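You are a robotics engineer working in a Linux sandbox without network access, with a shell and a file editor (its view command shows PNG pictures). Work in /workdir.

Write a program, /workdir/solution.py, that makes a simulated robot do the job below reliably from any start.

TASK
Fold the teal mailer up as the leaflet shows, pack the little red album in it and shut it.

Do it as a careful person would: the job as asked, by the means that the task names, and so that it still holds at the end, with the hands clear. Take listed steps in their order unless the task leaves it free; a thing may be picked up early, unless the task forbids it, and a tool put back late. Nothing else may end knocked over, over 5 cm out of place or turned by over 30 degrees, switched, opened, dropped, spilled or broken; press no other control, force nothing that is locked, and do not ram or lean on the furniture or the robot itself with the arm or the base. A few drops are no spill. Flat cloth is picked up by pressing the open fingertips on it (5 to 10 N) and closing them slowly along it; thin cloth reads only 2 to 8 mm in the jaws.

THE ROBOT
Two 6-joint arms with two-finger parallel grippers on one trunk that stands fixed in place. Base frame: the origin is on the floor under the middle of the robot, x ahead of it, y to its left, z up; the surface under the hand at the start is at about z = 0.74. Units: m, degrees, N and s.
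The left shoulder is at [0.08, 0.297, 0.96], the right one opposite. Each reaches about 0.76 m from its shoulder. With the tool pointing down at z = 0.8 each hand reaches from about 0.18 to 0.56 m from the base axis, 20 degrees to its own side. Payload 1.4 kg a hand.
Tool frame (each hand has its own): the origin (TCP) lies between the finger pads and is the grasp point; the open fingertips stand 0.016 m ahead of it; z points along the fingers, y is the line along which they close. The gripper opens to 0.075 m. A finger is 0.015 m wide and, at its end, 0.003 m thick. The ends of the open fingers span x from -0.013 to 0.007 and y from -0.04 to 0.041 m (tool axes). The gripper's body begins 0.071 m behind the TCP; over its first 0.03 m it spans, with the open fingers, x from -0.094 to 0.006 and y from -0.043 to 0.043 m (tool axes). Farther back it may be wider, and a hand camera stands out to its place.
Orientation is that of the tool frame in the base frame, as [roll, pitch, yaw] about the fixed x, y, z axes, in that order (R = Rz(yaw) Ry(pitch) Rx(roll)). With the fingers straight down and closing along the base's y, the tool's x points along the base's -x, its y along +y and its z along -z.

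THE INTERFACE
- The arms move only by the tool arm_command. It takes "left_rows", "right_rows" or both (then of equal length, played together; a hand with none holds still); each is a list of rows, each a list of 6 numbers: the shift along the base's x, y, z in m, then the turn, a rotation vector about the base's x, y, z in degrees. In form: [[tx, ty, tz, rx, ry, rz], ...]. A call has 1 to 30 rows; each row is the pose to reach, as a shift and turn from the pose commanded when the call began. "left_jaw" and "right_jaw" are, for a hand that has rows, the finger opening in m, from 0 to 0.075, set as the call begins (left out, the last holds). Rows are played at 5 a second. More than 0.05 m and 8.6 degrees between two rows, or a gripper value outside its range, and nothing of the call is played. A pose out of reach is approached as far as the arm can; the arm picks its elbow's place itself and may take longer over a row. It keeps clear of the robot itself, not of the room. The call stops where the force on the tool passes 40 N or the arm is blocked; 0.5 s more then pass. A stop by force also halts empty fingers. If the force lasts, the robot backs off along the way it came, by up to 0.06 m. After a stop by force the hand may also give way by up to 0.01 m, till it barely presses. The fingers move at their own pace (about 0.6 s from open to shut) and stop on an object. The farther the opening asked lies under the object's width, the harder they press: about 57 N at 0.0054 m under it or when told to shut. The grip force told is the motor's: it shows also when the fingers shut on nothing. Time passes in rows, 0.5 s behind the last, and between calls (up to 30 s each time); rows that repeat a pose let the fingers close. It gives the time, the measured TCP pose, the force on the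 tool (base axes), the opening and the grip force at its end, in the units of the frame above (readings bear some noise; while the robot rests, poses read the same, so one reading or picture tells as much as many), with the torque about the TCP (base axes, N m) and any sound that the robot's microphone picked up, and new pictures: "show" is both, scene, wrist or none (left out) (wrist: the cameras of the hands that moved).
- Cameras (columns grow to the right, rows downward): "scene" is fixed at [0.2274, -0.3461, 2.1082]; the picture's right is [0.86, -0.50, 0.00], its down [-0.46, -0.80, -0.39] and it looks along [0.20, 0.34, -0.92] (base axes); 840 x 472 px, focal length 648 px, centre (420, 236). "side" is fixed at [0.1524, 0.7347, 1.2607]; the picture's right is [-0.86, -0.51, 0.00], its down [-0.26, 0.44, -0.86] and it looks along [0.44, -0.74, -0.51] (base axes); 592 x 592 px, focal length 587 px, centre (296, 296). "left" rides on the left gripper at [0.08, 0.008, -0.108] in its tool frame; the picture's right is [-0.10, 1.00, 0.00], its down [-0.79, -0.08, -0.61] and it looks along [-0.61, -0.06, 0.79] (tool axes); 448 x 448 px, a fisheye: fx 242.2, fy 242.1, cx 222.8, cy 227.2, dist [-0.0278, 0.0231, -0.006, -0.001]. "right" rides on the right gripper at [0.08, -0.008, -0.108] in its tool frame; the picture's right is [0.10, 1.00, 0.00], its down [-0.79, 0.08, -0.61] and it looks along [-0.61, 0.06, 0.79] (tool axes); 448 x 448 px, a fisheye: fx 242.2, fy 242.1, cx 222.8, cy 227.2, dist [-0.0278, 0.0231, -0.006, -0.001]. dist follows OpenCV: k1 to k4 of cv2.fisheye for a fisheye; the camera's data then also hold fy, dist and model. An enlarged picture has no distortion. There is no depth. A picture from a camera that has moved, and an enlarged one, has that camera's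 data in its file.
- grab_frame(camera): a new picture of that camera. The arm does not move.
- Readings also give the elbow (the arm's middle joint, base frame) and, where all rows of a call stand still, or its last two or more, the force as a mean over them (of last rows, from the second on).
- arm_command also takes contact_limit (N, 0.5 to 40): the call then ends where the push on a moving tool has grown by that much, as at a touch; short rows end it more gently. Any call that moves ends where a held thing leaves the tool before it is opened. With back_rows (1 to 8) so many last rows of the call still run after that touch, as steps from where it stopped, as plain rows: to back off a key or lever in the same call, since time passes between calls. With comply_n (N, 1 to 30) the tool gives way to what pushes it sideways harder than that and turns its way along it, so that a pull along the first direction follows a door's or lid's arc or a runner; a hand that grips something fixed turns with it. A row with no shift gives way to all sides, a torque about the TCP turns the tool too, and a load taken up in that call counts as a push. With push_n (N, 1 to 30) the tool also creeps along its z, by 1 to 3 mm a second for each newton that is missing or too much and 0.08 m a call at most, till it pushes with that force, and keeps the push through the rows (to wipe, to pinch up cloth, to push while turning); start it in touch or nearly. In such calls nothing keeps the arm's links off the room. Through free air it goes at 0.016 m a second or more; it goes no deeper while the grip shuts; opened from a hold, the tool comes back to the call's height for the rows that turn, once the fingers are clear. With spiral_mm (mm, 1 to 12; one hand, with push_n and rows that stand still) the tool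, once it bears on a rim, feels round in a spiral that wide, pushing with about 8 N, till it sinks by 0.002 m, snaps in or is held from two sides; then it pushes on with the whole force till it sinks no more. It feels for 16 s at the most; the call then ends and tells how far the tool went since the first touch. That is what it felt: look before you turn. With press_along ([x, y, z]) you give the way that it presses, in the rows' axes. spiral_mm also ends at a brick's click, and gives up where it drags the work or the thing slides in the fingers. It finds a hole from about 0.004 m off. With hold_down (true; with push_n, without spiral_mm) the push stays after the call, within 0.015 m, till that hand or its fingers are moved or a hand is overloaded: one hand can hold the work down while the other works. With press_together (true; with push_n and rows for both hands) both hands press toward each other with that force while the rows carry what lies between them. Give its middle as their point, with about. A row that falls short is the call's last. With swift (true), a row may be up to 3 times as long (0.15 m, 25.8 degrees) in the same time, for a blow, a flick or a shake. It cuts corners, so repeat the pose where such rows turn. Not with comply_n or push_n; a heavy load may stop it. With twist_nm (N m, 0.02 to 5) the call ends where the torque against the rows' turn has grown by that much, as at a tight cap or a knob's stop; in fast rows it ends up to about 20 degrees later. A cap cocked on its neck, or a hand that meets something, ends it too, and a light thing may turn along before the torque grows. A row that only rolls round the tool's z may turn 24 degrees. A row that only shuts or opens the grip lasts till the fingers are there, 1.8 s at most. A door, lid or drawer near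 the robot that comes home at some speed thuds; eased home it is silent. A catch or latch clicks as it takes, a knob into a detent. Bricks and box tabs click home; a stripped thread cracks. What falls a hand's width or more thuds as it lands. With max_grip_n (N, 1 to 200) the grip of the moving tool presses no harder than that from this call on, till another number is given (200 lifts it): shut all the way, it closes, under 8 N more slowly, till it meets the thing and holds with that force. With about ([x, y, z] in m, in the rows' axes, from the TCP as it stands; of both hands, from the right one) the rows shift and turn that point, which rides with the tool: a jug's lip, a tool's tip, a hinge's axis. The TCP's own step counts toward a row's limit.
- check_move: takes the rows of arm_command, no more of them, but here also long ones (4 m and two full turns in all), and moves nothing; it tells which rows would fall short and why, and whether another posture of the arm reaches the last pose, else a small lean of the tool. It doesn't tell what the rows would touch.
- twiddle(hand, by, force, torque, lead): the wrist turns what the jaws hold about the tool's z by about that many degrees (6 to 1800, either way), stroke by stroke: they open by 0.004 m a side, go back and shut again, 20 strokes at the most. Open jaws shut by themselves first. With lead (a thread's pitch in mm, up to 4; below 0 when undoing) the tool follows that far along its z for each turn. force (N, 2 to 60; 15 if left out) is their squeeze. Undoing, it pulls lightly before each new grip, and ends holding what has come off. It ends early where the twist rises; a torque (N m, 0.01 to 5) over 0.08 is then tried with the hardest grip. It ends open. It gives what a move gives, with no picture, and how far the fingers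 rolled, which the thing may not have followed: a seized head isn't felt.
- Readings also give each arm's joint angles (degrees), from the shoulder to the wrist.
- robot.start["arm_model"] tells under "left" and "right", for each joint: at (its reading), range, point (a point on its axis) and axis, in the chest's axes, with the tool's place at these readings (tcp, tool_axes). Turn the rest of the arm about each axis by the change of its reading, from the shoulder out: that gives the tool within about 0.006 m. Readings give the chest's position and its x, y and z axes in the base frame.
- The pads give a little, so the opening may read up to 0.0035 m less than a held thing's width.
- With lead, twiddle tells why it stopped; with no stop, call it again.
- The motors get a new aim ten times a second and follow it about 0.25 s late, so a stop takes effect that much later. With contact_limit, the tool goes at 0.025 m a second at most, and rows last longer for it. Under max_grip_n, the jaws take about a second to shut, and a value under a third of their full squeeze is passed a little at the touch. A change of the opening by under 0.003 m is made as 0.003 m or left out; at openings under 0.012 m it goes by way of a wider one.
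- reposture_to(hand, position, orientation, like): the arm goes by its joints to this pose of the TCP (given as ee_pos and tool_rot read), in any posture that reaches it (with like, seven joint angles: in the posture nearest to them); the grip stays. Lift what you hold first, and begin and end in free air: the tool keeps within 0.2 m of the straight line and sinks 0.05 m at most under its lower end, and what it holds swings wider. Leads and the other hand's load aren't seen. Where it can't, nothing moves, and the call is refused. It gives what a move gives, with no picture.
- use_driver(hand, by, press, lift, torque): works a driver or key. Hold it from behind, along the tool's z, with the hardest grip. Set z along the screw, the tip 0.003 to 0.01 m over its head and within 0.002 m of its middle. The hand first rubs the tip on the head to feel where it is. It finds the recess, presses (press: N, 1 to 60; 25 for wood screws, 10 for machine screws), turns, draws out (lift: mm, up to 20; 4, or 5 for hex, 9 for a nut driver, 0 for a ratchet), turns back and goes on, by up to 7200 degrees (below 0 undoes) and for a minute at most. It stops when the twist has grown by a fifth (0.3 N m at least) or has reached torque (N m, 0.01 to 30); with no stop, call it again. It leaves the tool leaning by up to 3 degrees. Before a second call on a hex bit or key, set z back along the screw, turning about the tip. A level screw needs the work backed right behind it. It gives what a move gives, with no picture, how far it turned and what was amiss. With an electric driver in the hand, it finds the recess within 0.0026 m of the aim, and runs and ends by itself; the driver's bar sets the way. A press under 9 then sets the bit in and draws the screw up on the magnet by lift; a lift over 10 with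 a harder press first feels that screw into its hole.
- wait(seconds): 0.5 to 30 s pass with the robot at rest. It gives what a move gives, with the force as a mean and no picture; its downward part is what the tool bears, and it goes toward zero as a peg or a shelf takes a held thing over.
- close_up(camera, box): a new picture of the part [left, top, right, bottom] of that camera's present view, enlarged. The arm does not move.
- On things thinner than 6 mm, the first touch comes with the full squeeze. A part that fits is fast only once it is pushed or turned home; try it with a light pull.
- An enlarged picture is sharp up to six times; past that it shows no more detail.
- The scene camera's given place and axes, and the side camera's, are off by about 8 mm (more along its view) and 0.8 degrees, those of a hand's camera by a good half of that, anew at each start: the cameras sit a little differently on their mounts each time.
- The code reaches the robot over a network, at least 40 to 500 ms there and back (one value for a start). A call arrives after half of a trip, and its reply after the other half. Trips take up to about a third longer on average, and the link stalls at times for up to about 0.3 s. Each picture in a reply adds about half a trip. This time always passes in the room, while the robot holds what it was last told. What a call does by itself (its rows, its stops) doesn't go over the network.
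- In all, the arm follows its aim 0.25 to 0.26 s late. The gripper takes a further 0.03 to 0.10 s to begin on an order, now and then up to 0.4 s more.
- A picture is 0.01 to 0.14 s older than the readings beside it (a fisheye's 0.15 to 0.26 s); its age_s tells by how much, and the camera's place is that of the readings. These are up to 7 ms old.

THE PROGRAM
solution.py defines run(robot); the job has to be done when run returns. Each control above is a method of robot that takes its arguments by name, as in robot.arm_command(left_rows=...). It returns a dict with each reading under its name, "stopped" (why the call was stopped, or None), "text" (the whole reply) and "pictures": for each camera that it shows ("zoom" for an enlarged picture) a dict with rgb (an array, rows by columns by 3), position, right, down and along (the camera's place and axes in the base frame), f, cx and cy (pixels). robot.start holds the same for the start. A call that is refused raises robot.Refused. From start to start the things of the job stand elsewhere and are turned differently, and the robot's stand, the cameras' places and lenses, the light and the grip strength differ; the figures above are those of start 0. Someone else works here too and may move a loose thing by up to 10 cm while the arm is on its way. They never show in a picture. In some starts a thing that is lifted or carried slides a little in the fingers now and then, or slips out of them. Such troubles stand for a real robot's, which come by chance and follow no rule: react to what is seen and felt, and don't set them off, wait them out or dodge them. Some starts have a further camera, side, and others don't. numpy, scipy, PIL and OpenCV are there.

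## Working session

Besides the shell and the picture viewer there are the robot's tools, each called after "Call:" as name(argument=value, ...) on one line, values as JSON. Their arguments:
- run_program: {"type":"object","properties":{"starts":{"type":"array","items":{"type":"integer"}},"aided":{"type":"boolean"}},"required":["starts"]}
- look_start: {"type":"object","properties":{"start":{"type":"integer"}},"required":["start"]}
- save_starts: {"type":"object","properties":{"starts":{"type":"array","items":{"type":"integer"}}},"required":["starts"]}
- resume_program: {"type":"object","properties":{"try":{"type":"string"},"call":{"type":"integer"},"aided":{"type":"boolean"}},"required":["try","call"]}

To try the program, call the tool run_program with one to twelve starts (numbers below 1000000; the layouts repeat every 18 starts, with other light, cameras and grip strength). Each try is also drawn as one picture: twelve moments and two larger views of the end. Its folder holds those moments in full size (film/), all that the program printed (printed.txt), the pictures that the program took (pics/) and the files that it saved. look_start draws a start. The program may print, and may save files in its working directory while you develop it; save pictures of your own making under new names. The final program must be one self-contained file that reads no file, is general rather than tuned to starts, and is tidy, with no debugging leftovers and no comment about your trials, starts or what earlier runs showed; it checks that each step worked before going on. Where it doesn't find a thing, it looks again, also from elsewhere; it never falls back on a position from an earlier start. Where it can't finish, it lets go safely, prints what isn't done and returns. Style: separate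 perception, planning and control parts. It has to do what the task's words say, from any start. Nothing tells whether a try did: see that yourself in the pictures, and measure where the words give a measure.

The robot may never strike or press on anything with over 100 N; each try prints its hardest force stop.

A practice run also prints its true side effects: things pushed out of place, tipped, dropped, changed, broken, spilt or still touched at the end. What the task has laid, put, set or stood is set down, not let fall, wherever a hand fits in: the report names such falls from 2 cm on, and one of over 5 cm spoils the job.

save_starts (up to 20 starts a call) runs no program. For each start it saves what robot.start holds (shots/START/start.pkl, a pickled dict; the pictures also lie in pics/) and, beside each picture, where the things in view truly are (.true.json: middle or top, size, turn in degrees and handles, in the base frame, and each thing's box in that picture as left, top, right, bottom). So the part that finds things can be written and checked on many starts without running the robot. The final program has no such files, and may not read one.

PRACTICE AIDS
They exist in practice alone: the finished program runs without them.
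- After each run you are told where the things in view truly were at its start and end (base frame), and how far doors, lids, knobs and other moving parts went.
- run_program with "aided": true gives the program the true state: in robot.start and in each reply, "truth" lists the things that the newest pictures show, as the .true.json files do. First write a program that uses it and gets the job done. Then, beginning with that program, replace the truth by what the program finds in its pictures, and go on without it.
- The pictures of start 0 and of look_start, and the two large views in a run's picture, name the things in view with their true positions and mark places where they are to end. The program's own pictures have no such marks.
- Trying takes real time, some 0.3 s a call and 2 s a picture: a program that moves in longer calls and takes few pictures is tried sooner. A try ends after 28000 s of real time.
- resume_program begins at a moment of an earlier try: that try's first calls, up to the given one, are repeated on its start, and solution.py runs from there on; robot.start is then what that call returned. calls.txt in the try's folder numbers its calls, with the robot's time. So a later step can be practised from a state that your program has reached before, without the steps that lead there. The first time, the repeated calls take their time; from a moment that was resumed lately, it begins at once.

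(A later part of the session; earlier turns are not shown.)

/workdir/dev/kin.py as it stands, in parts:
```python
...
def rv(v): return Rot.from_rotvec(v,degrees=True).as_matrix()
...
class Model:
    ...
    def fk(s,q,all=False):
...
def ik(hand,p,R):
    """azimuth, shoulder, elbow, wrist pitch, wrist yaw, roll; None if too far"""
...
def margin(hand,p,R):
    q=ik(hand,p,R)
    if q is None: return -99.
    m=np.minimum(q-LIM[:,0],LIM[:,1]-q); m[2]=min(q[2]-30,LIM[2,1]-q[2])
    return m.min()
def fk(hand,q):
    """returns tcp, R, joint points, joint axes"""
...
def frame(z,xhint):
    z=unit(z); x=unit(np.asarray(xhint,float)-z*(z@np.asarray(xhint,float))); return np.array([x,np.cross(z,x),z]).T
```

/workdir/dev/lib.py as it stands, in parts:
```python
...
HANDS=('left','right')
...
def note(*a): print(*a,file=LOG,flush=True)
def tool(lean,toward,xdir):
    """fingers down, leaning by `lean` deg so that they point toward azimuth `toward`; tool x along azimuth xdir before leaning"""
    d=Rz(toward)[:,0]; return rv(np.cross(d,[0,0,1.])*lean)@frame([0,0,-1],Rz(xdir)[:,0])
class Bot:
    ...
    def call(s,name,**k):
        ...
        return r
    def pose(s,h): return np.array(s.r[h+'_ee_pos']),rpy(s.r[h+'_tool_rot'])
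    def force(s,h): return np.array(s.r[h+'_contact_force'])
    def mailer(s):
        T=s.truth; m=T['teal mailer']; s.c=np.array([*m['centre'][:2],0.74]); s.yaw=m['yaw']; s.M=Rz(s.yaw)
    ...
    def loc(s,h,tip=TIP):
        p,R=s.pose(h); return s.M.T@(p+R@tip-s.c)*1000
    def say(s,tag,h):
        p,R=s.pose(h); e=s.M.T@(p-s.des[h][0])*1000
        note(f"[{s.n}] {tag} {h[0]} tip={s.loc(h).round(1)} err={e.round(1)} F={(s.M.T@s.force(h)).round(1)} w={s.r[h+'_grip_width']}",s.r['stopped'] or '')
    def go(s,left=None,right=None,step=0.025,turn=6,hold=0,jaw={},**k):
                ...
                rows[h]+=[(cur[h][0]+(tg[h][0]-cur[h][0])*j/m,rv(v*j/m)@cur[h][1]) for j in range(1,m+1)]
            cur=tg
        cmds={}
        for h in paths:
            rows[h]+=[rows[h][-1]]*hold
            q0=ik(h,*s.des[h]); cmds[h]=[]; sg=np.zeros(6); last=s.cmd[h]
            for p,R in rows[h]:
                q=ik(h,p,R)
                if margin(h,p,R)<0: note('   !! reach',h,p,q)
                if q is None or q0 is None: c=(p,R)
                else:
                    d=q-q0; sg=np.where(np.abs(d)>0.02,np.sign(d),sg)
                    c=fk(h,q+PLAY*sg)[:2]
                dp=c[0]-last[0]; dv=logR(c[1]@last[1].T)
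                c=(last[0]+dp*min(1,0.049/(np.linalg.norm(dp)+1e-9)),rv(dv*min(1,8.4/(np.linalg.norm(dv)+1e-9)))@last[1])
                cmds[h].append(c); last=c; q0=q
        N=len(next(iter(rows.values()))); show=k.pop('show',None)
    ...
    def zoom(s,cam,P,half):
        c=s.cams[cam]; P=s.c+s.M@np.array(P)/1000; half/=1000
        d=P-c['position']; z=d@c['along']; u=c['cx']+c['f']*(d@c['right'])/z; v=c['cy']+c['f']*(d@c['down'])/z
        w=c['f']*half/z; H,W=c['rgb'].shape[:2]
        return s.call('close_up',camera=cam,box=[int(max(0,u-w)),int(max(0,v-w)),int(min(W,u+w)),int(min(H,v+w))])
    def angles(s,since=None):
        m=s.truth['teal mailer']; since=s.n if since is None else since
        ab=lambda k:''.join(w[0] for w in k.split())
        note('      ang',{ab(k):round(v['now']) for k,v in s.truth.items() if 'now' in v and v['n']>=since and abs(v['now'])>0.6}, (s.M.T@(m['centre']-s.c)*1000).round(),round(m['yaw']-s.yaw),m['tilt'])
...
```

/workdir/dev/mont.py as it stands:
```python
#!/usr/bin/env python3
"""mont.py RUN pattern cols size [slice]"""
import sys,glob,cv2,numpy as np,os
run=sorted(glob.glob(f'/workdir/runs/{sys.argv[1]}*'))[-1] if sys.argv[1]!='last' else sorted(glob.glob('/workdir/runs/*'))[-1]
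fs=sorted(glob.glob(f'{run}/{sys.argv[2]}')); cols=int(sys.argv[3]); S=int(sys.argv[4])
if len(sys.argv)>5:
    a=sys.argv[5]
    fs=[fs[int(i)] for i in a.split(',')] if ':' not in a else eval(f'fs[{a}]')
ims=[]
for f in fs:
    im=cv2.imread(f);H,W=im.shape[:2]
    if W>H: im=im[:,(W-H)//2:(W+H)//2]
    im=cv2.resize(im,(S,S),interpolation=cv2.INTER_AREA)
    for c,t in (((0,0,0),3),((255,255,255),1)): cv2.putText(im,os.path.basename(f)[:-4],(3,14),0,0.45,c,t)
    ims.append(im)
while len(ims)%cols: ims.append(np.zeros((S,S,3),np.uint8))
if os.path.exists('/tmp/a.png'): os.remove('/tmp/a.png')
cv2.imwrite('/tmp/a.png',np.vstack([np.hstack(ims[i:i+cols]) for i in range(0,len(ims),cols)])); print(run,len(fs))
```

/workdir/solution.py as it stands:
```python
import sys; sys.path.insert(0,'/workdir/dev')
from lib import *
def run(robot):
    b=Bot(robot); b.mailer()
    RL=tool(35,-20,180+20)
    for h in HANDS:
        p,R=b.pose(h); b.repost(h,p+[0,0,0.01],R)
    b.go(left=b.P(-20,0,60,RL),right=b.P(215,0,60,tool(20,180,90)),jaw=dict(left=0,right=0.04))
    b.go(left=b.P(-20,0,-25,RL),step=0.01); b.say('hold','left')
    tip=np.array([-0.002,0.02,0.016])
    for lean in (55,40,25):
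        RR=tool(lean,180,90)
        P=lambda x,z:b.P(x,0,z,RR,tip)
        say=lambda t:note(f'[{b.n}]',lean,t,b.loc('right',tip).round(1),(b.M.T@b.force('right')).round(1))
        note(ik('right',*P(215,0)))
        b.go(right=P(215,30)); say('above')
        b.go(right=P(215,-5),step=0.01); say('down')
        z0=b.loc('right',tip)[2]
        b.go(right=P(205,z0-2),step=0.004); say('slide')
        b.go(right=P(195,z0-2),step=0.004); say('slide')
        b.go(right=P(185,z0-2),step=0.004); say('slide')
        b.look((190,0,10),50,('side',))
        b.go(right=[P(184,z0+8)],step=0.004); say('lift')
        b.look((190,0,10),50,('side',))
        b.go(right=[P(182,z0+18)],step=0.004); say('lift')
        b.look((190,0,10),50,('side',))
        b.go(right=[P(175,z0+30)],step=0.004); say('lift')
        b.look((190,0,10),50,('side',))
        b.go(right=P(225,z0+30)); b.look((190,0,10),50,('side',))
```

```bash
cd /workdir; cat $(ls -d runs/* | tail -1)/notes.txt; dev/mont.py last 'pics/*zoom.png' 5 300
```

```text
   !! reach right [ 0.4055 -0.1906  0.8666] [  5.0324  26.9091 100.9228  61.5918  14.4038 118.8744]
   !! reach right [ 0.4105 -0.1935  0.8608] [  4.4872  27.2871 101.7696  60.0595  15.1963 124.1643]
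   !! reach right [ 0.4156 -0.1965  0.8551] [  4.0225  27.664  102.6002  58.4455  15.9603 129.5626]
   !! reach right [ 0.4206 -0.1994  0.8493] [  3.6377  28.0468 103.4048  56.7527  16.6871 135.0709]
   !! reach right [ 0.4256 -0.2024  0.8435] [  3.3321  28.443  104.1729  54.9856  17.3673 140.6894]
   !! reach right [ 0.4307 -0.2053  0.8377] [  3.1036  28.8608 104.8929  53.1506  17.9914 146.4168]
   !! reach right [ 0.4357 -0.2083  0.8319] [  2.9497  29.3086 105.5526  51.256   18.5498 152.2498]
   !! reach right [ 0.4407 -0.2112  0.8261] [  2.8668  29.7956 106.1389  49.3129  19.0329 158.1834]
   !! reach right [ 0.4457 -0.2141  0.8203] [  2.8502  30.3308 106.638   47.3347  19.4315 164.2102]
   !! reach right [ 0.4508 -0.2171  0.8146] [  2.8945  30.9235 107.0356  45.3375  19.7374 170.3209]
   ! 3 ['right hand out of reach, approached as far as the arm can: row 21 (row 21: joint 6 at its end (1 is at the shoulder); short by 0.008 m and 7.0 degrees)']
[4] hold l tip=[-56.7 -22.4  10.3] err=[-34.6 -24.3  37. ] F=[0.8 0.5 0.8] w=0.0 
[ -8.4578  55.6044  94.3289  56.5933  50.1288 146.9606]
   !! reach right [ 0.4506 -0.2165  0.8114] [  0.559   33.1406 106.0784  46.2664  25.2834 167.3278]
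   !! reach right [ 0.4505 -0.2159  0.8082] [ -1.6245  35.8102 104.7508  47.7058  30.6774 164.1043]
   !! reach right [ 0.4504 -0.2153  0.8051] [ -3.6334  38.9265 103.0144  49.7421  35.8907 160.5712]
   !! reach right [ 0.4503 -0.2147  0.8019] [ -5.45    42.4892 100.8209  52.4871  40.8939 156.628 ]
   !! reach right [ 0.4501 -0.2141  0.7987] [ -7.0613  46.5087  98.108   56.085   45.6538 152.1463]
   !! reach right [ 0.45   -0.2135  0.7956] [ -8.4578  51.0123  94.7947  60.7196  50.1288 146.9606]
[5] 55 above [184.3 -24.4  79. ] [-2.2 -1.7  0.7]
   !! reach right [ 0.45   -0.2135  0.7868] [ -8.4578  52.3155  94.74    59.4712  50.1288 146.9606]
   !! reach right [ 0.45   -0.2135  0.7781] [ -8.4578  53.649   94.6184  58.2592  50.1288 146.9606]
   !! reach right [ 0.45   -0.2135  0.7693] [ -8.4578  55.0118  94.4301  57.0848  50.1288 146.9606]
   !! reach right [ 0.45   -0.2135  0.7606] [ -8.4578  56.4025  94.1749  55.9494  50.1288 146.9606]
[6] 55 down [182.2 -23.7  51.2] [-0.8 -1.6  1.4]
   !! reach right [ 0.4498 -0.2128  0.7644] [ -8.3567  55.7173  94.426   56.2749  50.1739 147.1019]
   !! reach right [ 0.4497 -0.2121  0.7683] [ -8.2554  55.0368  94.6632  56.6093  50.2189 147.2436]
   !! reach right [ 0.4496 -0.2114  0.7722] [ -8.154   54.361   94.8865  56.9525  50.2637 147.3858]
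   !! reach right [ 0.4494 -0.2107  0.776 ] [ -8.0525  53.6901  95.0958  57.3043  50.3085 147.5285]
   !! reach right [ 0.4493 -0.21    0.7799] [ -7.9508  53.0242  95.2913  57.6646  50.3531 147.6716]
   !! reach right [ 0.4491 -0.2093  0.7838] [ -7.849   52.3633  95.4729  58.0334  50.3976 147.8151]
   !! reach right [ 0.449  -0.2086  0.7876] [ -7.7471  51.7075  95.6407  58.4104  50.442  147.9591]
   !! reach right [ 0.4488 -0.2079  0.7915] [ -7.645   51.057   95.7946  58.7956  50.4863 148.1036]
   !! reach right [ 0.4487 -0.2072  0.7954] [ -7.5429  50.4118  95.9348  59.1888  50.5304 148.2485]
   !! reach right [ 0.4485 -0.2065  0.7993] [ -7.4405  49.772   96.0611  59.5899  50.5744 148.3939]
   !! reach right [ 0.4484 -0.2058  0.8031] [ -7.3381  49.1379  96.1737  59.9988  50.6183 148.5397]
   !! reach right [ 0.4482 -0.2051  0.807 ] [ -7.2355  48.5094  96.2725  60.4154  50.6621 148.686 ]
   !! reach right [ 0.4481 -0.2044  0.8109] [ -7.1328  47.8867  96.3576  60.8395  50.7057 148.8327]
   !! reach right [ 0.4479 -0.2037  0.8147] [ -7.03    47.2699  96.4289  61.271   50.7492 148.9799]
[7] 55 slide [172.8 -25.9 102.3] [ 0.8  1.4 -0.9]
   !! reach right [ 0.4472 -0.2004  0.8147] [ -6.5485  46.9436  96.9959  60.493   50.9504 149.6728]
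   !! reach right [ 0.4465 -0.1972  0.8147] [ -6.0642  46.6209  97.5553  59.7097  51.1486 150.3757]
   !! reach right [ 0.4458 -0.1939  0.8147] [ -5.5772  46.3016  98.1072  58.9211  51.3437 151.0885]
[8] 55 slide [162.8 -26.2 103.8] [ 0.9  2.8 -1.4]
   !! reach right [ 0.4451 -0.1907  0.8147] [ -5.0876  45.9859  98.6518  58.1272  51.5353 151.8113]
   !! reach right [ 0.4445 -0.1874  0.8147] [ -4.5954  45.6737  99.189   57.3277  51.7235 152.5439]
   !! reach right [ 0.4438 -0.1841  0.8147] [ -4.1007  45.365   99.7191  56.5226  51.908  153.2865]
[9] 55 slide [151.  -25.9 103.1] [ 1.1  3.4 -0.7]
      ang {} [0. 0. 1.] 0 0
   !! reach right [ 0.4437 -0.1838  0.8181] [ -4.0511  44.8578  99.7123  56.9777  51.9263 153.3613]
   !! reach right [ 0.4436 -0.1835  0.8214] [ -4.0015  44.3554  99.6958  57.4377  51.9445 153.4362]
   !! reach right [ 0.4436 -0.1832  0.8247] [ -3.9518  43.8579  99.6694  57.9025  51.9626 153.5111]
[11] 55 lift [151.8 -21.9 114.4] [-0.2  0.  -1.5]
      ang {} [0. 0. 1.] 0 0
   !! reach right [ 0.4434 -0.1825  0.8281] [ -3.8524  43.3341  99.6852  58.2921  51.9989 153.6614]
   !! reach right [ 0.4433 -0.1819  0.8314] [ -3.7529  42.8151  99.6909  58.6867  52.0349 153.8121]
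   !! reach right [ 0.4431 -0.1812  0.8347] [ -3.6533  42.3011  99.6863  59.0862  52.0708 153.9631]
[13] 55 lift [148.8 -22.6 123.7] [ 1.2  2.3 -1.1]
      ang {} [0. 0. 1.] 0 0
   !! reach right [ 0.4428 -0.1795  0.8377] [ -3.3915  41.7342  99.8504  59.1746  52.1643 154.3615]
   !! reach right [ 0.4424 -0.1778  0.8407] [ -3.1289  41.1712 100.004   59.267   52.2567 154.7626]
   !! reach right [ 0.442  -0.1761  0.8437] [ -2.8657  40.6123 100.1472  59.3632  52.3479 155.1663]
   !! reach right [ 0.4417 -0.1744  0.8467] [ -2.6019  40.0575 100.2801  59.4633  52.438  155.5726]
[15] 55 lift [141.7 -24.8 133.7] [ 1.   1.5 -1.1]
      ang {} [0. 0. 1.] 0 0
   !! reach right [ 0.4469 -0.1988  0.8467] [ -6.3067  42.5031  96.3425  65.3147  51.0499 150.023 ]
   !! reach right [ 0.4521 -0.2233  0.8467] [ -9.8596  45.1487  91.9777  70.8753  49.4866 145.0298]
      ang {} [0. 0. 1.] 0 0
[ -3.2066  45.4376 104.0062  42.9688  38.3367 160.4637]
   !! reach right [ 0.4509 -0.2178  0.8295] [ -7.8351  43.2525  96.2247  62.5401  46.1038 150.7001]
   !! reach right [ 0.4498 -0.2124  0.8123] [ -5.6159  41.8548 100.0798  54.903   42.3725 155.8177]
   !! reach right [ 0.4486 -0.207   0.7951] [ -3.2066  40.9795 103.4951  47.938   38.3367 160.4637]
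[19] 40 above [178.7 -27.6  90.5] [ 0.2  3.  -1. ]
   !! reach right [ 0.4486 -0.207   0.7864] [ -3.2066  42.2368 103.7242  46.4516  38.3367 160.4637]
   !! reach right [ 0.4486 -0.207   0.7776] [ -3.2066  43.5303 103.8874  44.995   38.3367 160.4637]
   !! reach right [ 0.4486 -0.207   0.7689] [ -3.2066  44.8583 103.9847  43.5697  38.3367 160.4637]
   !! reach right [ 0.4486 -0.207   0.7601] [ -3.2066  46.2193 104.0161  42.1773  38.3367 160.4637]
[20] 40 down [179.9 -29.2  50.6] [-0.1  0.2  0.5]
   !! reach right [ 0.4485 -0.2063  0.7639] [ -3.0993  45.5727 104.1017  42.6553  38.3597 160.5973]
   !! reach right [ 0.4483 -0.2056  0.7678] [ -2.9919  44.9315 104.1742  43.1409  38.3825 160.7311]
   !! reach right [ 0.4482 -0.2049  0.7716] [ -2.8844  44.296  104.2335  43.6339  38.4052 160.8651]
   !! reach right [ 0.448  -0.2042  0.7754] [ -2.7769  43.6662 104.2798  44.1341  38.4278 160.9994]
   !! reach right [ 0.4479 -0.2035  0.7792] [ -2.6692  43.0422 104.3128  44.6414  38.4503 161.1339]
   !! reach right [ 0.4477 -0.2028  0.7831] [ -2.5614  42.4243 104.3327  45.1556  38.4726 161.2686]
   !! reach right [ 0.4476 -0.2021  0.7869] [ -2.4534  41.8125 104.3395  45.6767  38.4948 161.4035]
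   !! reach right [ 0.4474 -0.2014  0.7907] [ -2.3454  41.207  104.3332  46.2044  38.5169 161.5386]
   !! reach right [ 0.4473 -0.2007  0.7945] [ -2.2373  40.6079 104.3137  46.7387  38.5388 161.6739]
   !! reach right [ 0.4471 -0.2     0.7984] [ -2.1291  40.0154 104.2811  47.2793  38.5606 161.8095]
   !! reach right [ 0.447  -0.1993  0.8022] [ -2.0208  39.4296 104.2353  47.8262  38.5823 161.9452]
   !! reach right [ 0.4468 -0.1986  0.806 ] [ -1.9123  38.8507 104.1764  48.3792  38.6038 162.0812]
   !! reach right [ 0.4467 -0.1979  0.8098] [ -1.8038  38.2788 104.1044  48.9382  38.6252 162.2173]
   !! reach right [ 0.4465 -0.1972  0.8137] [ -1.6952  37.714  104.0193  49.5029  38.6464 162.3537]
[21] 40 slide [171.2 -21.8 103.7] [ 0.4 -0.6 -2. ]
   !! reach right [ 0.4458 -0.1939  0.8137] [ -1.1869  37.4817 104.4115  48.9434  38.7437 162.9929]
   !! reach right [ 0.4451 -0.1907  0.8137] [ -0.6766  37.2541 104.7952  48.3841  38.8379 163.6364]
   !! reach right [ 0.4445 -0.1874  0.8137] [ -0.1641  37.0314 105.1704  47.825   38.9289 164.2843]
[22] 40 slide [161.7 -25.5 102.9] [0.5 1.5 0. ]
   !! reach right [ 0.4438 -0.1841  0.8137] [  0.3503  36.8136 105.537   47.2661  39.0167 164.9362]
   !! reach right [ 0.4431 -0.1809  0.8137] [  0.8666  36.6007 105.8951  46.7075  39.1011 165.5922]
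   !! reach right [ 0.4424 -0.1776  0.8137] [  1.3848  36.3927 106.2447  46.1494  39.1821 166.2521]
[23] 40 slide [151.7 -24.6 102.7] [ 0.2  2.6 -0.5]
      ang {} [0. 0. 1.] 0 0
   !! reach right [ 0.4423 -0.1773  0.817 ] [  1.4367  35.9206 106.1187  46.7057  39.19   166.3183]
   !! reach right [ 0.4422 -0.177   0.8203] [  1.4886  35.4544 105.9831  47.2657  39.1979 166.3845]
   !! reach right [ 0.4422 -0.1766  0.8237] [  1.5406  34.9941 105.8377  47.8294  39.2057 166.4508]
[25] 40 lift [151.6 -21.2 112.5] [ 0.6 -0.5 -1.3]
      ang {} [0. 0. 1.] 0 0
   !! reach right [ 0.442 -0.176  0.827] [  1.6445  34.519  105.7167  48.3417  39.2213 166.5835]
   !! reach right [ 0.4419 -0.1753  0.8303] [  1.7485  34.05   105.5857  48.8577  39.2368 166.7163]
   !! reach right [ 0.4417 -0.1747  0.8337] [  1.8526  33.5871 105.4447  49.3776  39.252  166.8492]
[27] 40 lift [150.8 -21.1 122.3] [ 1.1 -0.6 -1.7]
      ang {} [0. 0. 1.] 0 0
   !! reach right [ 0.4414 -0.173   0.8367] [  2.1262  33.1037 105.424   49.6603  39.2915 167.1989]
   !! reach right [ 0.441  -0.1713  0.8397] [  2.4002  32.6258 105.393   49.947   39.33   167.5495]
   !! reach right [ 0.4407 -0.1695  0.8427] [  2.6746  32.1536 105.3518  50.2376  39.3675 167.9011]
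   !! reach right [ 0.4403 -0.1678  0.8457] [  2.9495  31.6871 105.3002  50.532   39.404  168.2536]
[29] 40 lift [143.1 -21.8 135.3] [ 0.5 -0.  -1.8]
      ang {} [0. 0. 1.] 0 0
   !! reach right [ 0.4455 -0.1923  0.8457] [ -0.932   33.3586 102.6819  54.595   38.7912 163.3141]
   !! reach right [ 0.4507 -0.2167  0.8457] [ -4.6966  35.3132  99.582   58.6589  38.0019 158.6169]
      ang {} [0. 0. 1.] 0 0
[  3.4091  38.9236 109.693   35.3679  24.7006 170.5364]
   !! reach right [ 0.4496 -0.2114  0.8281] [ -2.159   34.4999 103.0585  52.1608  33.7901 162.8825]
   !! reach right [ 0.4484 -0.2061  0.8105] [  0.5488  34.2329 106.076   46.23    29.3437 166.8351]
   !! reach right [ 0.4473 -0.2008  0.793 ] [  3.4091  34.5371 108.5909  40.8566  24.7006 170.5364]
[33] 25 above [175.2 -35.9  76.4] [0.5 0.9 0.1]
   !! reach right [ 0.4473 -0.2008  0.7842] [  3.4091  35.7671 108.9925  39.2249  24.7006 170.5364]
   !! reach right [ 0.4473 -0.2008  0.7755] [  3.4091  37.0386 109.3281  37.6178  24.7006 170.5364]
   !! reach right [ 0.4473 -0.2008  0.7667] [  3.4091  38.3499 109.5977  36.0369  24.7006 170.5364]
   !! reach right [ 0.4473 -0.2008  0.758 ] [  3.4091  39.6991 109.8012  34.4842  24.7006 170.5364]
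[34] 25 down [178.4 -28.4  47.2] [ 0.2 -0.1  1.4]
   !! reach right [ 0.4471 -0.2     0.7618] [  3.5304  39.0694 109.7748  35.0847  24.709  170.6695]
   !! reach right [ 0.447  -0.1993  0.7657] [  3.6517  38.4465 109.735   35.6917  24.7172 170.8028]
   !! reach right [ 0.4468 -0.1985  0.7695] [  3.7732  37.8306 109.6818  36.305   24.7254 170.9362]
   !! reach right [ 0.4467 -0.1978  0.7734] [  3.8946  37.2218 109.6152  36.9246  24.7334 171.0696]
   !! reach right [ 0.4465 -0.197   0.7773] [  4.0162  36.6203 109.5351  37.5503  24.7413 171.2032]
   !! reach right [ 0.4463 -0.1963  0.7811] [  4.1378  36.0264 109.4416  38.1818  24.7491 171.3368]
   !! reach right [ 0.4462 -0.1955  0.785 ] [  4.2595  35.44   109.3347  38.819   24.7568 171.4706]
   !! reach right [ 0.446  -0.1948  0.7889] [  4.3813  34.8615 109.2145  39.4618  24.7644 171.6044]
   !! reach right [ 0.4459 -0.194   0.7927] [  4.5032  34.2909 109.0808  40.1099  24.7718 171.7384]
   !! reach right [ 0.4457 -0.1932  0.7966] [  4.6251  33.7284 108.9337  40.7632  24.7792 171.8724]
   !! reach right [ 0.4455 -0.1925  0.8005] [  4.7471  33.1743 108.7733  41.4216  24.7864 172.0065]
   !! reach right [ 0.4454 -0.1917  0.8043] [  4.8691  32.6285 108.5996  42.0849  24.7935 172.1407]
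   !! reach right [ 0.4452 -0.191   0.8082] [  4.9912  32.0913 108.4124  42.7529  24.8005 172.275 ]
   ! 35 ['right hand out of reach, approached as far as the arm can: row 11 (row 11: joint 6 at its end (1 is at the shoulder); short by 0.006 m and 1.0 degrees)']
[35] 25 slide [174.9 -20.9  87.5] [ 0.4  0.3 -1.1]
   !! reach right [ 0.4445 -0.1877  0.8082] [  5.5211  31.9656 108.6202  42.4261  24.8295 172.8579]
   !! reach right [ 0.4438 -0.1845  0.8082] [  6.0521  31.8454 108.8191  42.102   24.8563 173.4423]
   !! reach right [ 0.4431 -0.1812  0.8082] [  6.5841  31.7306 109.009   41.7806  24.8808 174.0281]
   ! 36 ['right hand out of reach, approached as far as the arm can: row 3 (row 3: joint 6 at its end (1 is at the shoulder); short by 0.005 m and 0.0 degrees)']
[36] 25 slide [171.3 -24.8  87.2] [ 0.4  2.1 -1.1]
   !! reach right [ 0.4424 -0.1779  0.8082] [  7.1171  31.6212 109.1899  41.462   24.9031 174.6151]
   !! reach right [ 0.4418 -0.1747  0.8082] [  7.6509  31.5172 109.3618  41.1462  24.9231 175.2033]
   !! reach right [ 0.4411 -0.1714  0.8082] [  8.1854  31.4188 109.5247  40.8334  24.9408 175.7924]
   ! 37 ['right hand out of reach, approached as far as the arm can: row 2 (row 2: joint 6 at its end (1 is at the shoulder); short by 0.005 m and 0.0 degrees)']
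[37] 25 slide [168.4 -24.9  87. ] [ 1.6  2.3 -0.8]
      ang {} [0. 0. 1.] 0 0
   !! reach right [ 0.441  -0.1711  0.8115] [  8.2389  30.9731 109.3256  41.4533  24.9425 175.8514]
   !! reach right [ 0.4409 -0.1708  0.8148] [  8.2924  30.5341 109.1169  42.0761  24.9441 175.9104]
   !! reach right [ 0.4408 -0.1704  0.8182] [  8.3459  30.102  108.8986  42.7017  24.9457 175.9694]
[39] 25 lift [168.5 -22.6  97.1] [ 0.7  1.1 -1.5]
      ang {} [0. 0. 1.] 0 0
   !! reach right [ 0.4407 -0.1698  0.8215] [  8.453   29.6671 108.6861  43.2994  24.9488 176.0874]
   !! reach right [ 0.4406 -0.1691  0.8248] [  8.56    29.2392 108.4636  43.8999  24.9519 176.2054]
   !! reach right [ 0.4404 -0.1685  0.8282] [  8.6671  28.8183 108.2313  44.5033  24.9548 176.3235]
[41] 25 lift [167.7 -22.3 108.3] [-0.1  0.5 -1.2]
      ang {} [0. 0. 1.] 0 0
   !! reach right [ 0.4401 -0.1668  0.8312] [  8.9483  28.4135 108.0643  44.9443  24.9621 176.6335]
   !! reach right [ 0.4397 -0.1651  0.8342] [  9.2297  28.0155 107.8871  45.3885  24.9688 176.9438]
   !! reach right [ 0.4393 -0.1634  0.8372] [  9.5111  27.6244 107.6997  45.8359  24.9748 177.2542]
   !! reach right [ 0.439  -0.1616  0.8402] [  9.7927  27.2405 107.5021  46.2864  24.9802 177.5648]
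   ! 43 ['right hand out of reach, approached as far as the arm can: row 2 (row 2: joint 6 at its end (1 is at the shoulder); short by 0.005 m and 0.0 degrees)']
[43] 25 lift [166.  -22.9 111.4] [ 0.4 -0.1 -0.6]
      ang {} [0. 0. 1.] 0 0
   !! reach right [ 0.4442 -0.1861  0.8402] [  5.7865  28.0417 106.2697  48.5779  24.8431 173.1499]
   !! reach right [ 0.4494 -0.2106  0.8402] [  1.8402  29.1656 104.5347  51.002   24.5818 168.8151]
      ang {} [0. 0. 1.] 0 0
/workdir/runs/007_start12 15
```

View /tmp/a.png

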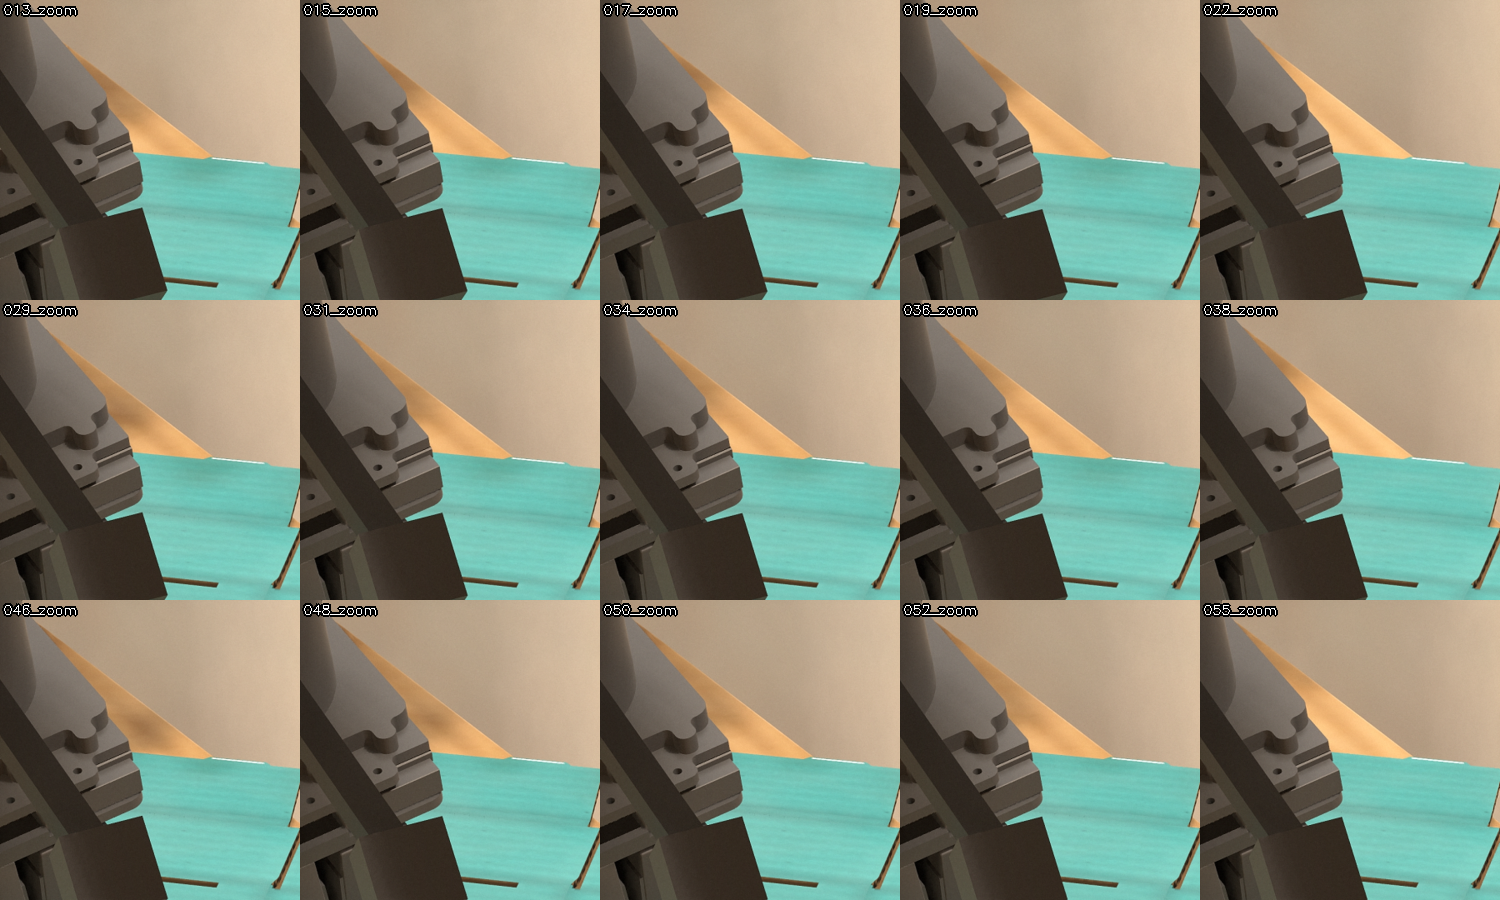

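```bash
cd /workdir/dev; python3 - <<'EOF'
s=open('lib.py').read()
s=s.replace("if margin(h,p,R)<0: note('   !! reach',h,p,q)","if margin(h,p,R)<0: raise RuntimeError(f'reach {h} after call {s.n}: {(s.M.T@(p-s.c)*1000).round()} q={q}')")
open('lib.py','w').write(s)
EOF
cat > geom.py <<'EOF'
import numpy as np
from kin import *
from scipy.spatial import cKDTree
def hexa(A,B,d=0.006):
    """surface points of a frustum between two rectangles (x0,x1,y0,y1,z)"""
    A=np.array(A);B=np.array(B);out=[]
    n=max(2,int(abs(A[4]-B[4])/d)+2)
    for i,t in enumerate(np.linspace(0,1,n)):
        x0,x1,y0,y1,z=A+(B-A)*t
        xs=np.linspace(x0,x1,int(abs(x1-x0)/d)+2);ys=np.linspace(y0,y1,int(abs(y1-y0)/d)+2)
        G=np.array([(x,y,z) for a,x in enumerate(xs) for c,y in enumerate(ys) if i in(0,n-1) or a in(0,len(xs)-1) or c in(0,len(ys)-1)]);out.append(G)
    return np.vstack(out)
def tube(a,b,r,d=0.01):
    a=np.array(a,float);b=np.array(b,float);F=frame(b-a,[0.3,0.5,0.8]);n=max(6,int(6.28*r/d))
    ring=np.array([[np.cos(t),np.sin(t),0] for t in np.linspace(0,6.283,n,endpoint=False)])@F.T
    return np.vstack([a+(b-a)*t+ring*r for t in np.linspace(0,1,int(np.linalg.norm(b-a)/d)+2)]+[a+ring*r/2,b+ring*r/2])
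FINGER=np.vstack([hexa((-.008,.005,0,.0025,.016),(-.035,.006,0,.011,-.02),.004),hexa((-.035,.006,0,.011,-.02),(-.06,.006,0,.026,-.048)),hexa((-.06,.006,0,.026,-.048),(-.094,.006,0,.026,-.058)),hexa((-.094,.006,0,.026,-.058),(-.094,.006,0,.026,-.075))])
BODY=np.vstack([hexa((-.094,.006,-.043,.043,-.071),(-.094,.006,-.043,.043,-.095)),tube((-.044,0,-.09),(-.044,0,-.195),.03),hexa((.07,.098,-.02,.02,-.10),(.07,.098,-.02,.02,-.13)),tube((-.015,0,-.14),(.08,0,-.12),.007),hexa((-.095,-.07,-.012,.012,-.095),(-.095,-.07,-.012,.012,-.125))])
def hand_points(h,p,R,w,arm=True):
    f=FINGER+[0,w/2,0]; P=np.vstack([f,f*[1,-1,1],BODY])@R.T+p
    q=ik(h,p,R)
    if q is None or not arm: return P
    _,_,pts,axs=fk(h,q); W=pts[4];o=-axs[4]*-1
    return np.vstack([P,tube(W+o*0.02,W+o*0.085,.032),tube(pts[3]+o*0.04,W+o*0.04,.035),tube(pts[3]-axs[3]*.035,pts[3]+axs[3]*.035,.035),tube(pts[2],pts[3],.035,.015)])
def gap(A,B): return cKDTree(A).query(B,distance_upper_bound=0.1)[0].min()
def platform_gap(P):
    d=np.maximum(np.maximum([-0.1,-0.39,0.85]-P,P-[0.135,0.39,0.895]),0); return np.linalg.norm(d,axis=1).min()
EOF
cat > dry.py <<'EOF'
#!/usr/bin/env python3
import sys,os,pickle,json,glob,numpy as np
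os.makedirs('/tmp/dry',exist_ok=True); os.chdir('/tmp/dry')
if os.path.exists('notes.txt'): os.remove('notes.txt')
sys.path.insert(0,'/workdir'); sys.path.insert(0,'/workdir/dev')
import lib; from lib import *; from geom import *
st=sys.argv[1]
class Fake:
    class Refused(Exception): pass
    def __init__(s):
        s.start=pickle.load(open(f'/workdir/shots/{st}/start.pkl','rb'))
        s.start['truth']=[t for f in glob.glob(f'/workdir/shots/{st}/pics/*.true.json') for t in json.load(open(f))['things']]
    def rep(s):
        b=BOT[0]; r=dict(b.r,stopped=None,text='',truth=[])
        for h in HANDS: r[h+'_ee_pos']=list(b.des[h][0]); r[h+'_tool_rot']=list(Rot.from_matrix(b.des[h][1]).as_euler('xyz',degrees=True))
        return r
    def arm_command(s,**k):
        b=BOT[0]; r=s.rep(); prev={h:b.pose(h) for h in HANDS}; worst=[9,9,99]
        for h in HANDS:
            if h+'_jaw' in k: r[h+'_grip_width']=k[h+'_jaw']
        n=len(k.get('left_rows') or k.get('right_rows'))
        for i in sorted(set(list(range(0,n,3))+[n-1])):
            P={}
            for h in HANDS:
                p,R=prev[h]
                if h+'_rows' in k:
                    row=np.array(k[h+'_rows'][i]); last=np.array(k[h+'_rows'][-1]); p=b.cmd[h][0]-last[:3]+row[:3]; R=rv(row[3:])@rv(last[3:]).T@b.cmd[h][1]
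                P[h]=hand_points(h,p,R,r[h+'_grip_width']); worst[1]=min(worst[1],platform_gap(P[h][:-300])); worst[2]=min(worst[2],margin(h,p,R))
            worst[0]=min(worst[0],gap(P['left'],P['right']))
        if worst[0]<0.015 or worst[1]<0.015 or worst[2]<4: print(f'call {b.n}: hands {worst[0]*1000:.0f} platform {worst[1]*1000:.0f} joint margin {worst[2]:.0f}')
        return r
    def __getattr__(s,n): return lambda **k:s.rep()
BOT=[]; init=Bot.__init__
def ini(s,*a,**k): BOT.append(s); init(s,*a,**k)
Bot.__init__=ini
import solution; solution.run(Fake()); print('dry ok',BOT[0].n,'calls')
EOF
chmod +x dry.py
cat > show.sh <<'EOF'
#!/bin/bash
cat $(ls -d /workdir/runs/* | tail -1)/notes.txt | cut -c1-220 | tail -${N:-70}; [ -n "$1" ] && /workdir/dev/mont.py last 'pics/*zoom.png' "$@"; true
EOF
chmod +x show.sh; cd ..; sed -i 's/tool(20,180,90)/tool(20,180,-90)/; s/RR=tool(lean,180,90)/RR=tool(lean,180,-90)/; s/\[-0.002,0.02,0.016\]/[-0.002,-0.02,0.016]/; s/b.P(-20,0,/b.P(-20,45,/g; s/b.look((190,0,10),50,(.side.,))/b.look((190,0,10),50,("scene",))/' solution.py; sed -i 's/P=lambda x,z:b.P(x,0,z,RR,tip)/P=lambda x,z:b.P(x,3,z,RR,tip)/' solution.py; dev/dry.py 12
```

```text
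dry ok 46 calls
```

```bash
cd /workdir; cat >> dev/lib.py <<'EOF'
    def wrist(s,h,half=70,c=(223,195)):
        s.call('close_up',camera=h,box=[c[0]-half,c[1]-half,c[0]+half,c[1]+half]); s.angles()
EOF
sed -i 's/b.look((190,0,10),50,("scene",))/b.wrist("right")/' solution.py; dev/dry.py 12
```

```text
dry ok 46 calls
```

Call:
run_program(starts=[12], aided=true)

```text
start 12: the program ran to its end; ended at 47 s after 46 calls; force stops 0; side effects: swap box is still touched; picture: runs/008_start12/film.png
truly, at the start (base frame, m): teal mailer middle [0.403, -0.002, 0.741], turned -78.0 degrees; little red album middle [0.63, -0.173, 0.751], turned -137.0 degrees; teal mailer inside top [0.407, -0.001, 0.743], turned -78.0 degrees; teal mailer left front ear middle [0.298, 0.094, 0.741], turned to -0.0 degrees (shut 90.0, open 0.0); teal mailer left wall top middle [0.373, 0.145, 0.741], turned to 0.0 degrees (shut 90.0, open 0.0); teal mailer left outer wall middle [0.379, 0.115, 0.741], turned to -0.0 degrees (shut 90.0, open 0.0); teal mailer left inner wall middle [0.367, 0.173, 0.741], turned to 0.0 degrees (shut 90.0, open 0.0); teal mailer right front ear middle [0.344, -0.133, 0.741], turned to -0.0 degrees (shut 90.0, open 0.0); teal mailer front wall middle [0.32, -0.019, 0.741], turned to 0.0 degrees (shut 90.0, open 0.0); teal mailer left back ear middle [0.463, 0.128, 0.741], turned to 0.0 degrees (shut 90.0, open 0.0); teal mailer right outer wall middle [0.428, -0.12, 0.741], turned to -0.0 degrees (shut 90.0, open 0.0); teal mailer right wall top middle [0.434, -0.149, 0.741], turned to 0.0 degrees (shut 90.0, open 0.0); teal mailer right inner wall middle [0.439, -0.178, 0.741], turned to 0.0 degrees (shut 90.0, open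 0.0); teal mailer back wall middle [0.487, 0.015, 0.741], turned to -0.0 degrees (shut 90.0, open 0.0); teal mailer right back ear middle [0.509, -0.099, 0.741], turned to 0.0 degrees (shut 90.0, open 0.0); teal mailer left lid wing middle [0.55, 0.131, 0.741], turned to 0.0 degrees (shut 90.0, open 0.0)
truly, at the end (base frame, m): teal mailer middle [0.404, -0.003, 0.741], turned -78.0 degrees; little red album middle [0.63, -0.173, 0.751], turned -137.0 degrees; teal mailer inside top [0.408, -0.002, 0.743], turned -78.0 degrees; teal mailer back wall middle [0.488, 0.014, 0.741], turned to 0.0 degrees (shut 90.0, open 0.0); teal mailer right inner wall middle [0.44, -0.179, 0.742], turned to 0.4 degrees (shut 90.0, open 0.0); teal mailer right wall top middle [0.434, -0.15, 0.742], turned to 0.3 degrees (shut 90.0, open 0.0); teal mailer left back ear middle [0.463, 0.127, 0.742], turned to 0.0 degrees (shut 90.0, open 0.0); teal mailer left outer wall middle [0.38, 0.114, 0.741], turned to 0.0 degrees (shut 90.0, open 0.0); teal mailer right outer wall middle [0.428, -0.121, 0.741], turned to -0.0 degrees (shut 90.0, open 0.0); teal mailer left wall top middle [0.374, 0.144, 0.742], turned to -0.0 degrees (shut 90.0, open 0.0); teal mailer lid middle [0.57, 0.031, 0.742], turned to -0.0 degrees (shut 90.0, open 0.0); teal mailer front wall middle [0.32, -0.02, 0.742], turned to -0.0 degrees (shut 90.0, open 0.0); teal mailer right back ear middle [0.509, -0.1, 0.742], turned to 0.0 degrees (shut 90.0, open 0.0); teal mailer left lid wing middle [0.551, 0.13, 0.742], turned to 0.0 degrees (shut 90.0, open 0.0); teal mailer right front ear middle [0.344, -0.134, 0.742], turned to -0.0 degrees (shut 90.0, open 0.0); teal mailer left inner wall middle [0.368, 0.172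, 0.742], turned to -0.0 degrees (shut 90.0, open 0.0)
truly, parts that move: teal mailer left front ear turns from 90 (shut) to 0 (open) degrees: -0 at the start, -0 to -0 on the way, 0 at the end; teal mailer left wall top turns from 90 (shut) to 0 (open) degrees: 0 at the start, 0 to 0 on the way, -0 at the end; teal mailer left outer wall turns from 90 (shut) to 0 (open) degrees: -0 at the start, -0 to -0 on the way, 0 at the end; teal mailer left inner wall turns from 90 (shut) to 0 (open) degrees: 0 at the start, 0 to 0 on the way, -0 at the end; teal mailer right front ear turns from 90 (shut) to 0 (open) degrees: -0 at the start, -0 to -0 on the way, -0 at the end; teal mailer front wall turns from 90 (shut) to 0 (open) degrees: 0 at the start, 0 to 0 on the way, -0 at the end; teal mailer left back ear turns from 90 (shut) to 0 (open) degrees: 0 at the start, 0 to 0 on the way, 0 at the end; teal mailer right outer wall turns from 90 (shut) to 0 (open) degrees: -0 at the start, -0 to 6.5 on the way, -0 at the end
```

```bash
/workdir/dev/show.sh 5 300
```

```text
[4] hold l tip=[-19.6  39.4   6.3] err=[ 0.1 -5.1 31. ] F=[-3.8  0.3 14.1] w=0.0 
[ -4.6832  70.1459  62.081   70.0663  51.6903 -27.5872]
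[5] 55 above [219.3   2.6  24.6] [-0.5 -3.2  0.2]
[6] 55 down [215.8  -0.1  -2.7] [-1.4 -4.3  2. ]
[7] 55 slide [211.8   1.   -1.5] [ 2.3  3.3 -0.1]
[8] 55 slide [204.8   2.8  -1.5] [2.8 2.9 0.1]
[9] 55 slide [199.2   4.9  -1.4] [6.9 2.2 1.6]
      ang {} [0. 0. 1.] 0 0
[11] 55 lift [198.9   1.8  -0.4] [ 7.2  2.5 -0.3]
      ang {} [0. 0. 1.] 0 0
[13] 55 lift [180.4  -0.5   8.9] [-0.   3.2 -2.1]
      ang {} [0. 0. 1.] 0 0
[15] 55 lift [176.6   1.8  20.6] [ 1.3  3.3 -1.2]
      ang {} [0. 0. 1.] 0 0
      ang {} [ 1. -0.  1.] 0 0
[ -0.3183  59.8298  74.2479  56.0716  38.9019 -15.9109]
[19] 40 above [212.2  -1.1  30.7] [ 1.4  3.  -1.2]
[20] 40 down [214.6  -1.1  -2.3] [1.1 0.4 3.7]
[21] 40 slide [211.8   0.1  -0.7] [3.9 2.4 1. ]
[22] 40 slide [202.2   3.2  -0.6] [3.7 2.5 1.5]
[23] 40 slide [199.8   4.9  -0.6] [6.6 2.  1.3]
      ang {} [ 1. -0.  1.] 0 0
[25] 40 lift [199.7   4.2   0.1] [ 4.5  3.4 -0.4]
      ang {} [ 1. -0.  1.] 0 0
[27] 40 lift [187.8   0.8   8.6] [ 1.1  2.5 -1.9]
      ang {'row': 1, 'rwt': 1} [ 1. -0.  1.] 0 0
[29] 40 lift [177.7  -1.8  23.1] [ 1.   3.5 -1.5]
      ang {'row': 1, 'rwt': 1} [ 1. -0.  1.] 0 0
      ang {'row': 1, 'rwt': 1} [1. 1. 1.] 0 0
[ 5.08   53.746  80.6603 48.8093 24.8055 -7.6274]
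[33] 25 above [210.9   0.5  29.3] [ 0.1  2.  -0.4]
[34] 25 down [214.2  -0.5  -2. ] [0.7 0.3 4.7]
[35] 25 slide [211.8   0.5  -0.2] [3.6 0.7 2.7]
[36] 25 slide [206.4   2.3  -0.1] [3.2 3.  2.5]
[37] 25 slide [199.5   4.   -0.2] [4.7 1.8 1.8]
      ang {'row': 1, 'rwt': 1} [1. 1. 1.] 0 0
[39] 25 lift [199.3   3.    2.2] [ 2.7 -0.4 -1.4]
      ang {'row': 2, 'rwt': 1} [1. 1. 1.] 0 0
[41] 25 lift [198.6   3.1  10.9] [ 4.3  0.4 -0.6]
      ang {'row': 4, 'rwt': 3, 'riw': 2} [1. 1. 1.] 0 0
[43] 25 lift [196.3   3.3  21.7] [ 5.  -0.6 -1.4]
      ang {'row': 6, 'rwt': 6, 'riw': 6} [1. 1. 1.] 0 0
      ang {} [1. 1. 1.] 0 0
/workdir/runs/008_start12 15
```

View /tmp/a.png

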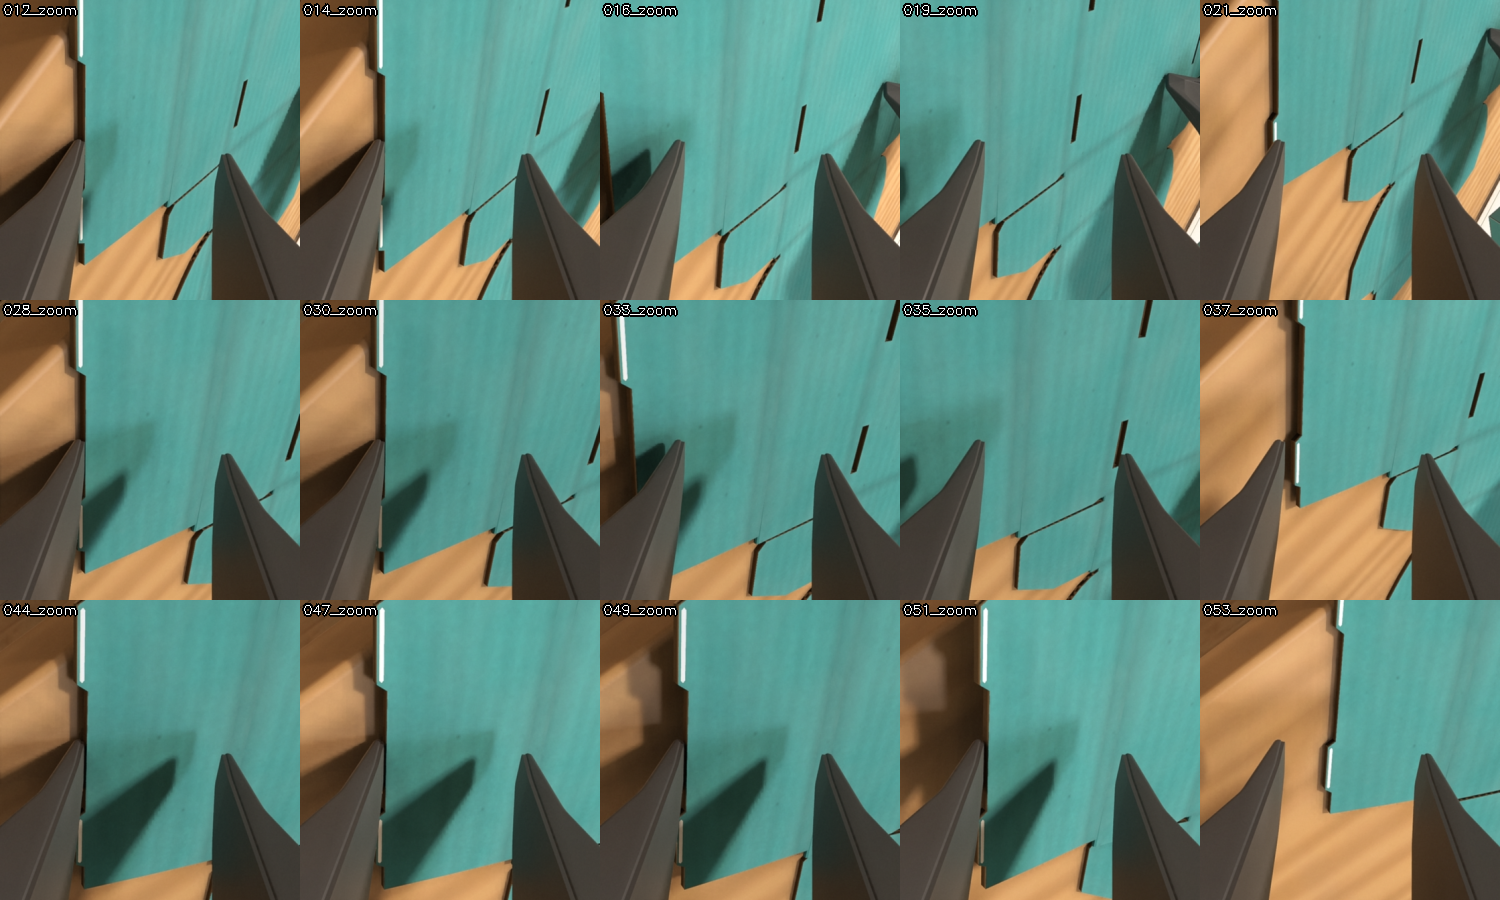

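```bash
cd /workdir; cat > solution.py <<'EOF'
import sys; sys.path.insert(0,'/workdir/dev')
from lib import *
def run(robot):
    b=Bot(robot); b.mailer()
    RL=tool(35,-20,180+20); RR=tool(18,90,0)
    tip=np.array([-0.002,0.02,0.016])
    P=lambda y,z:b.P(30,y,z,RR,tip)
    say=lambda t:note(f'[{b.n}]',t,b.loc('right',tip).round(1),(b.M.T@b.force('right')).round(1))
    def arc(a,r): return P(-59-r*np.cos(np.radians(a)),3+r*np.sin(np.radians(a)))
    look=lambda:b.look((20,-70,20),70,('side',))
    b.go(left=b.P(-20,35,60,RL),right=P(-118,50),jaw=dict(left=0,right=0.04))
    b.go(left=b.P(-20,35,-25,RL),right=P(-118,1),step=0.01); b.say('hold','left'); say('down')
    z0=b.loc('right',tip)[2]
    b.go(right=P(-100,z0),step=0.004); say('slide')
    b.go(right=P(-90,z0+1),step=0.004); say('slide')
    look()
    b.go(right=[arc(a,33) for a in (10,20,30)],step=0.004); say('lift'); look()
    b.go(right=[arc(a,38) for a in (40,50,60)],step=0.004); say('lift'); look()
    b.go(right=[P(-115,25)],step=0.01); say('off'); look()
    for A in (90,120,150):
        b.go(right=P(-100,8),step=0.01)
        b.go(right=[arc(a,38) for a in range(30,A+1,10)],step=0.01); say(f'fold{A}'); look()
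        b.go(right=[arc(a,38) for a in range(A,29,-10)],step=0.01); look()
    b.call('wait',seconds=20); look()
EOF
dev/dry.py 12
```

```text
call 23: hands 13 platform 110 joint margin 54
dry ok 28 calls
```

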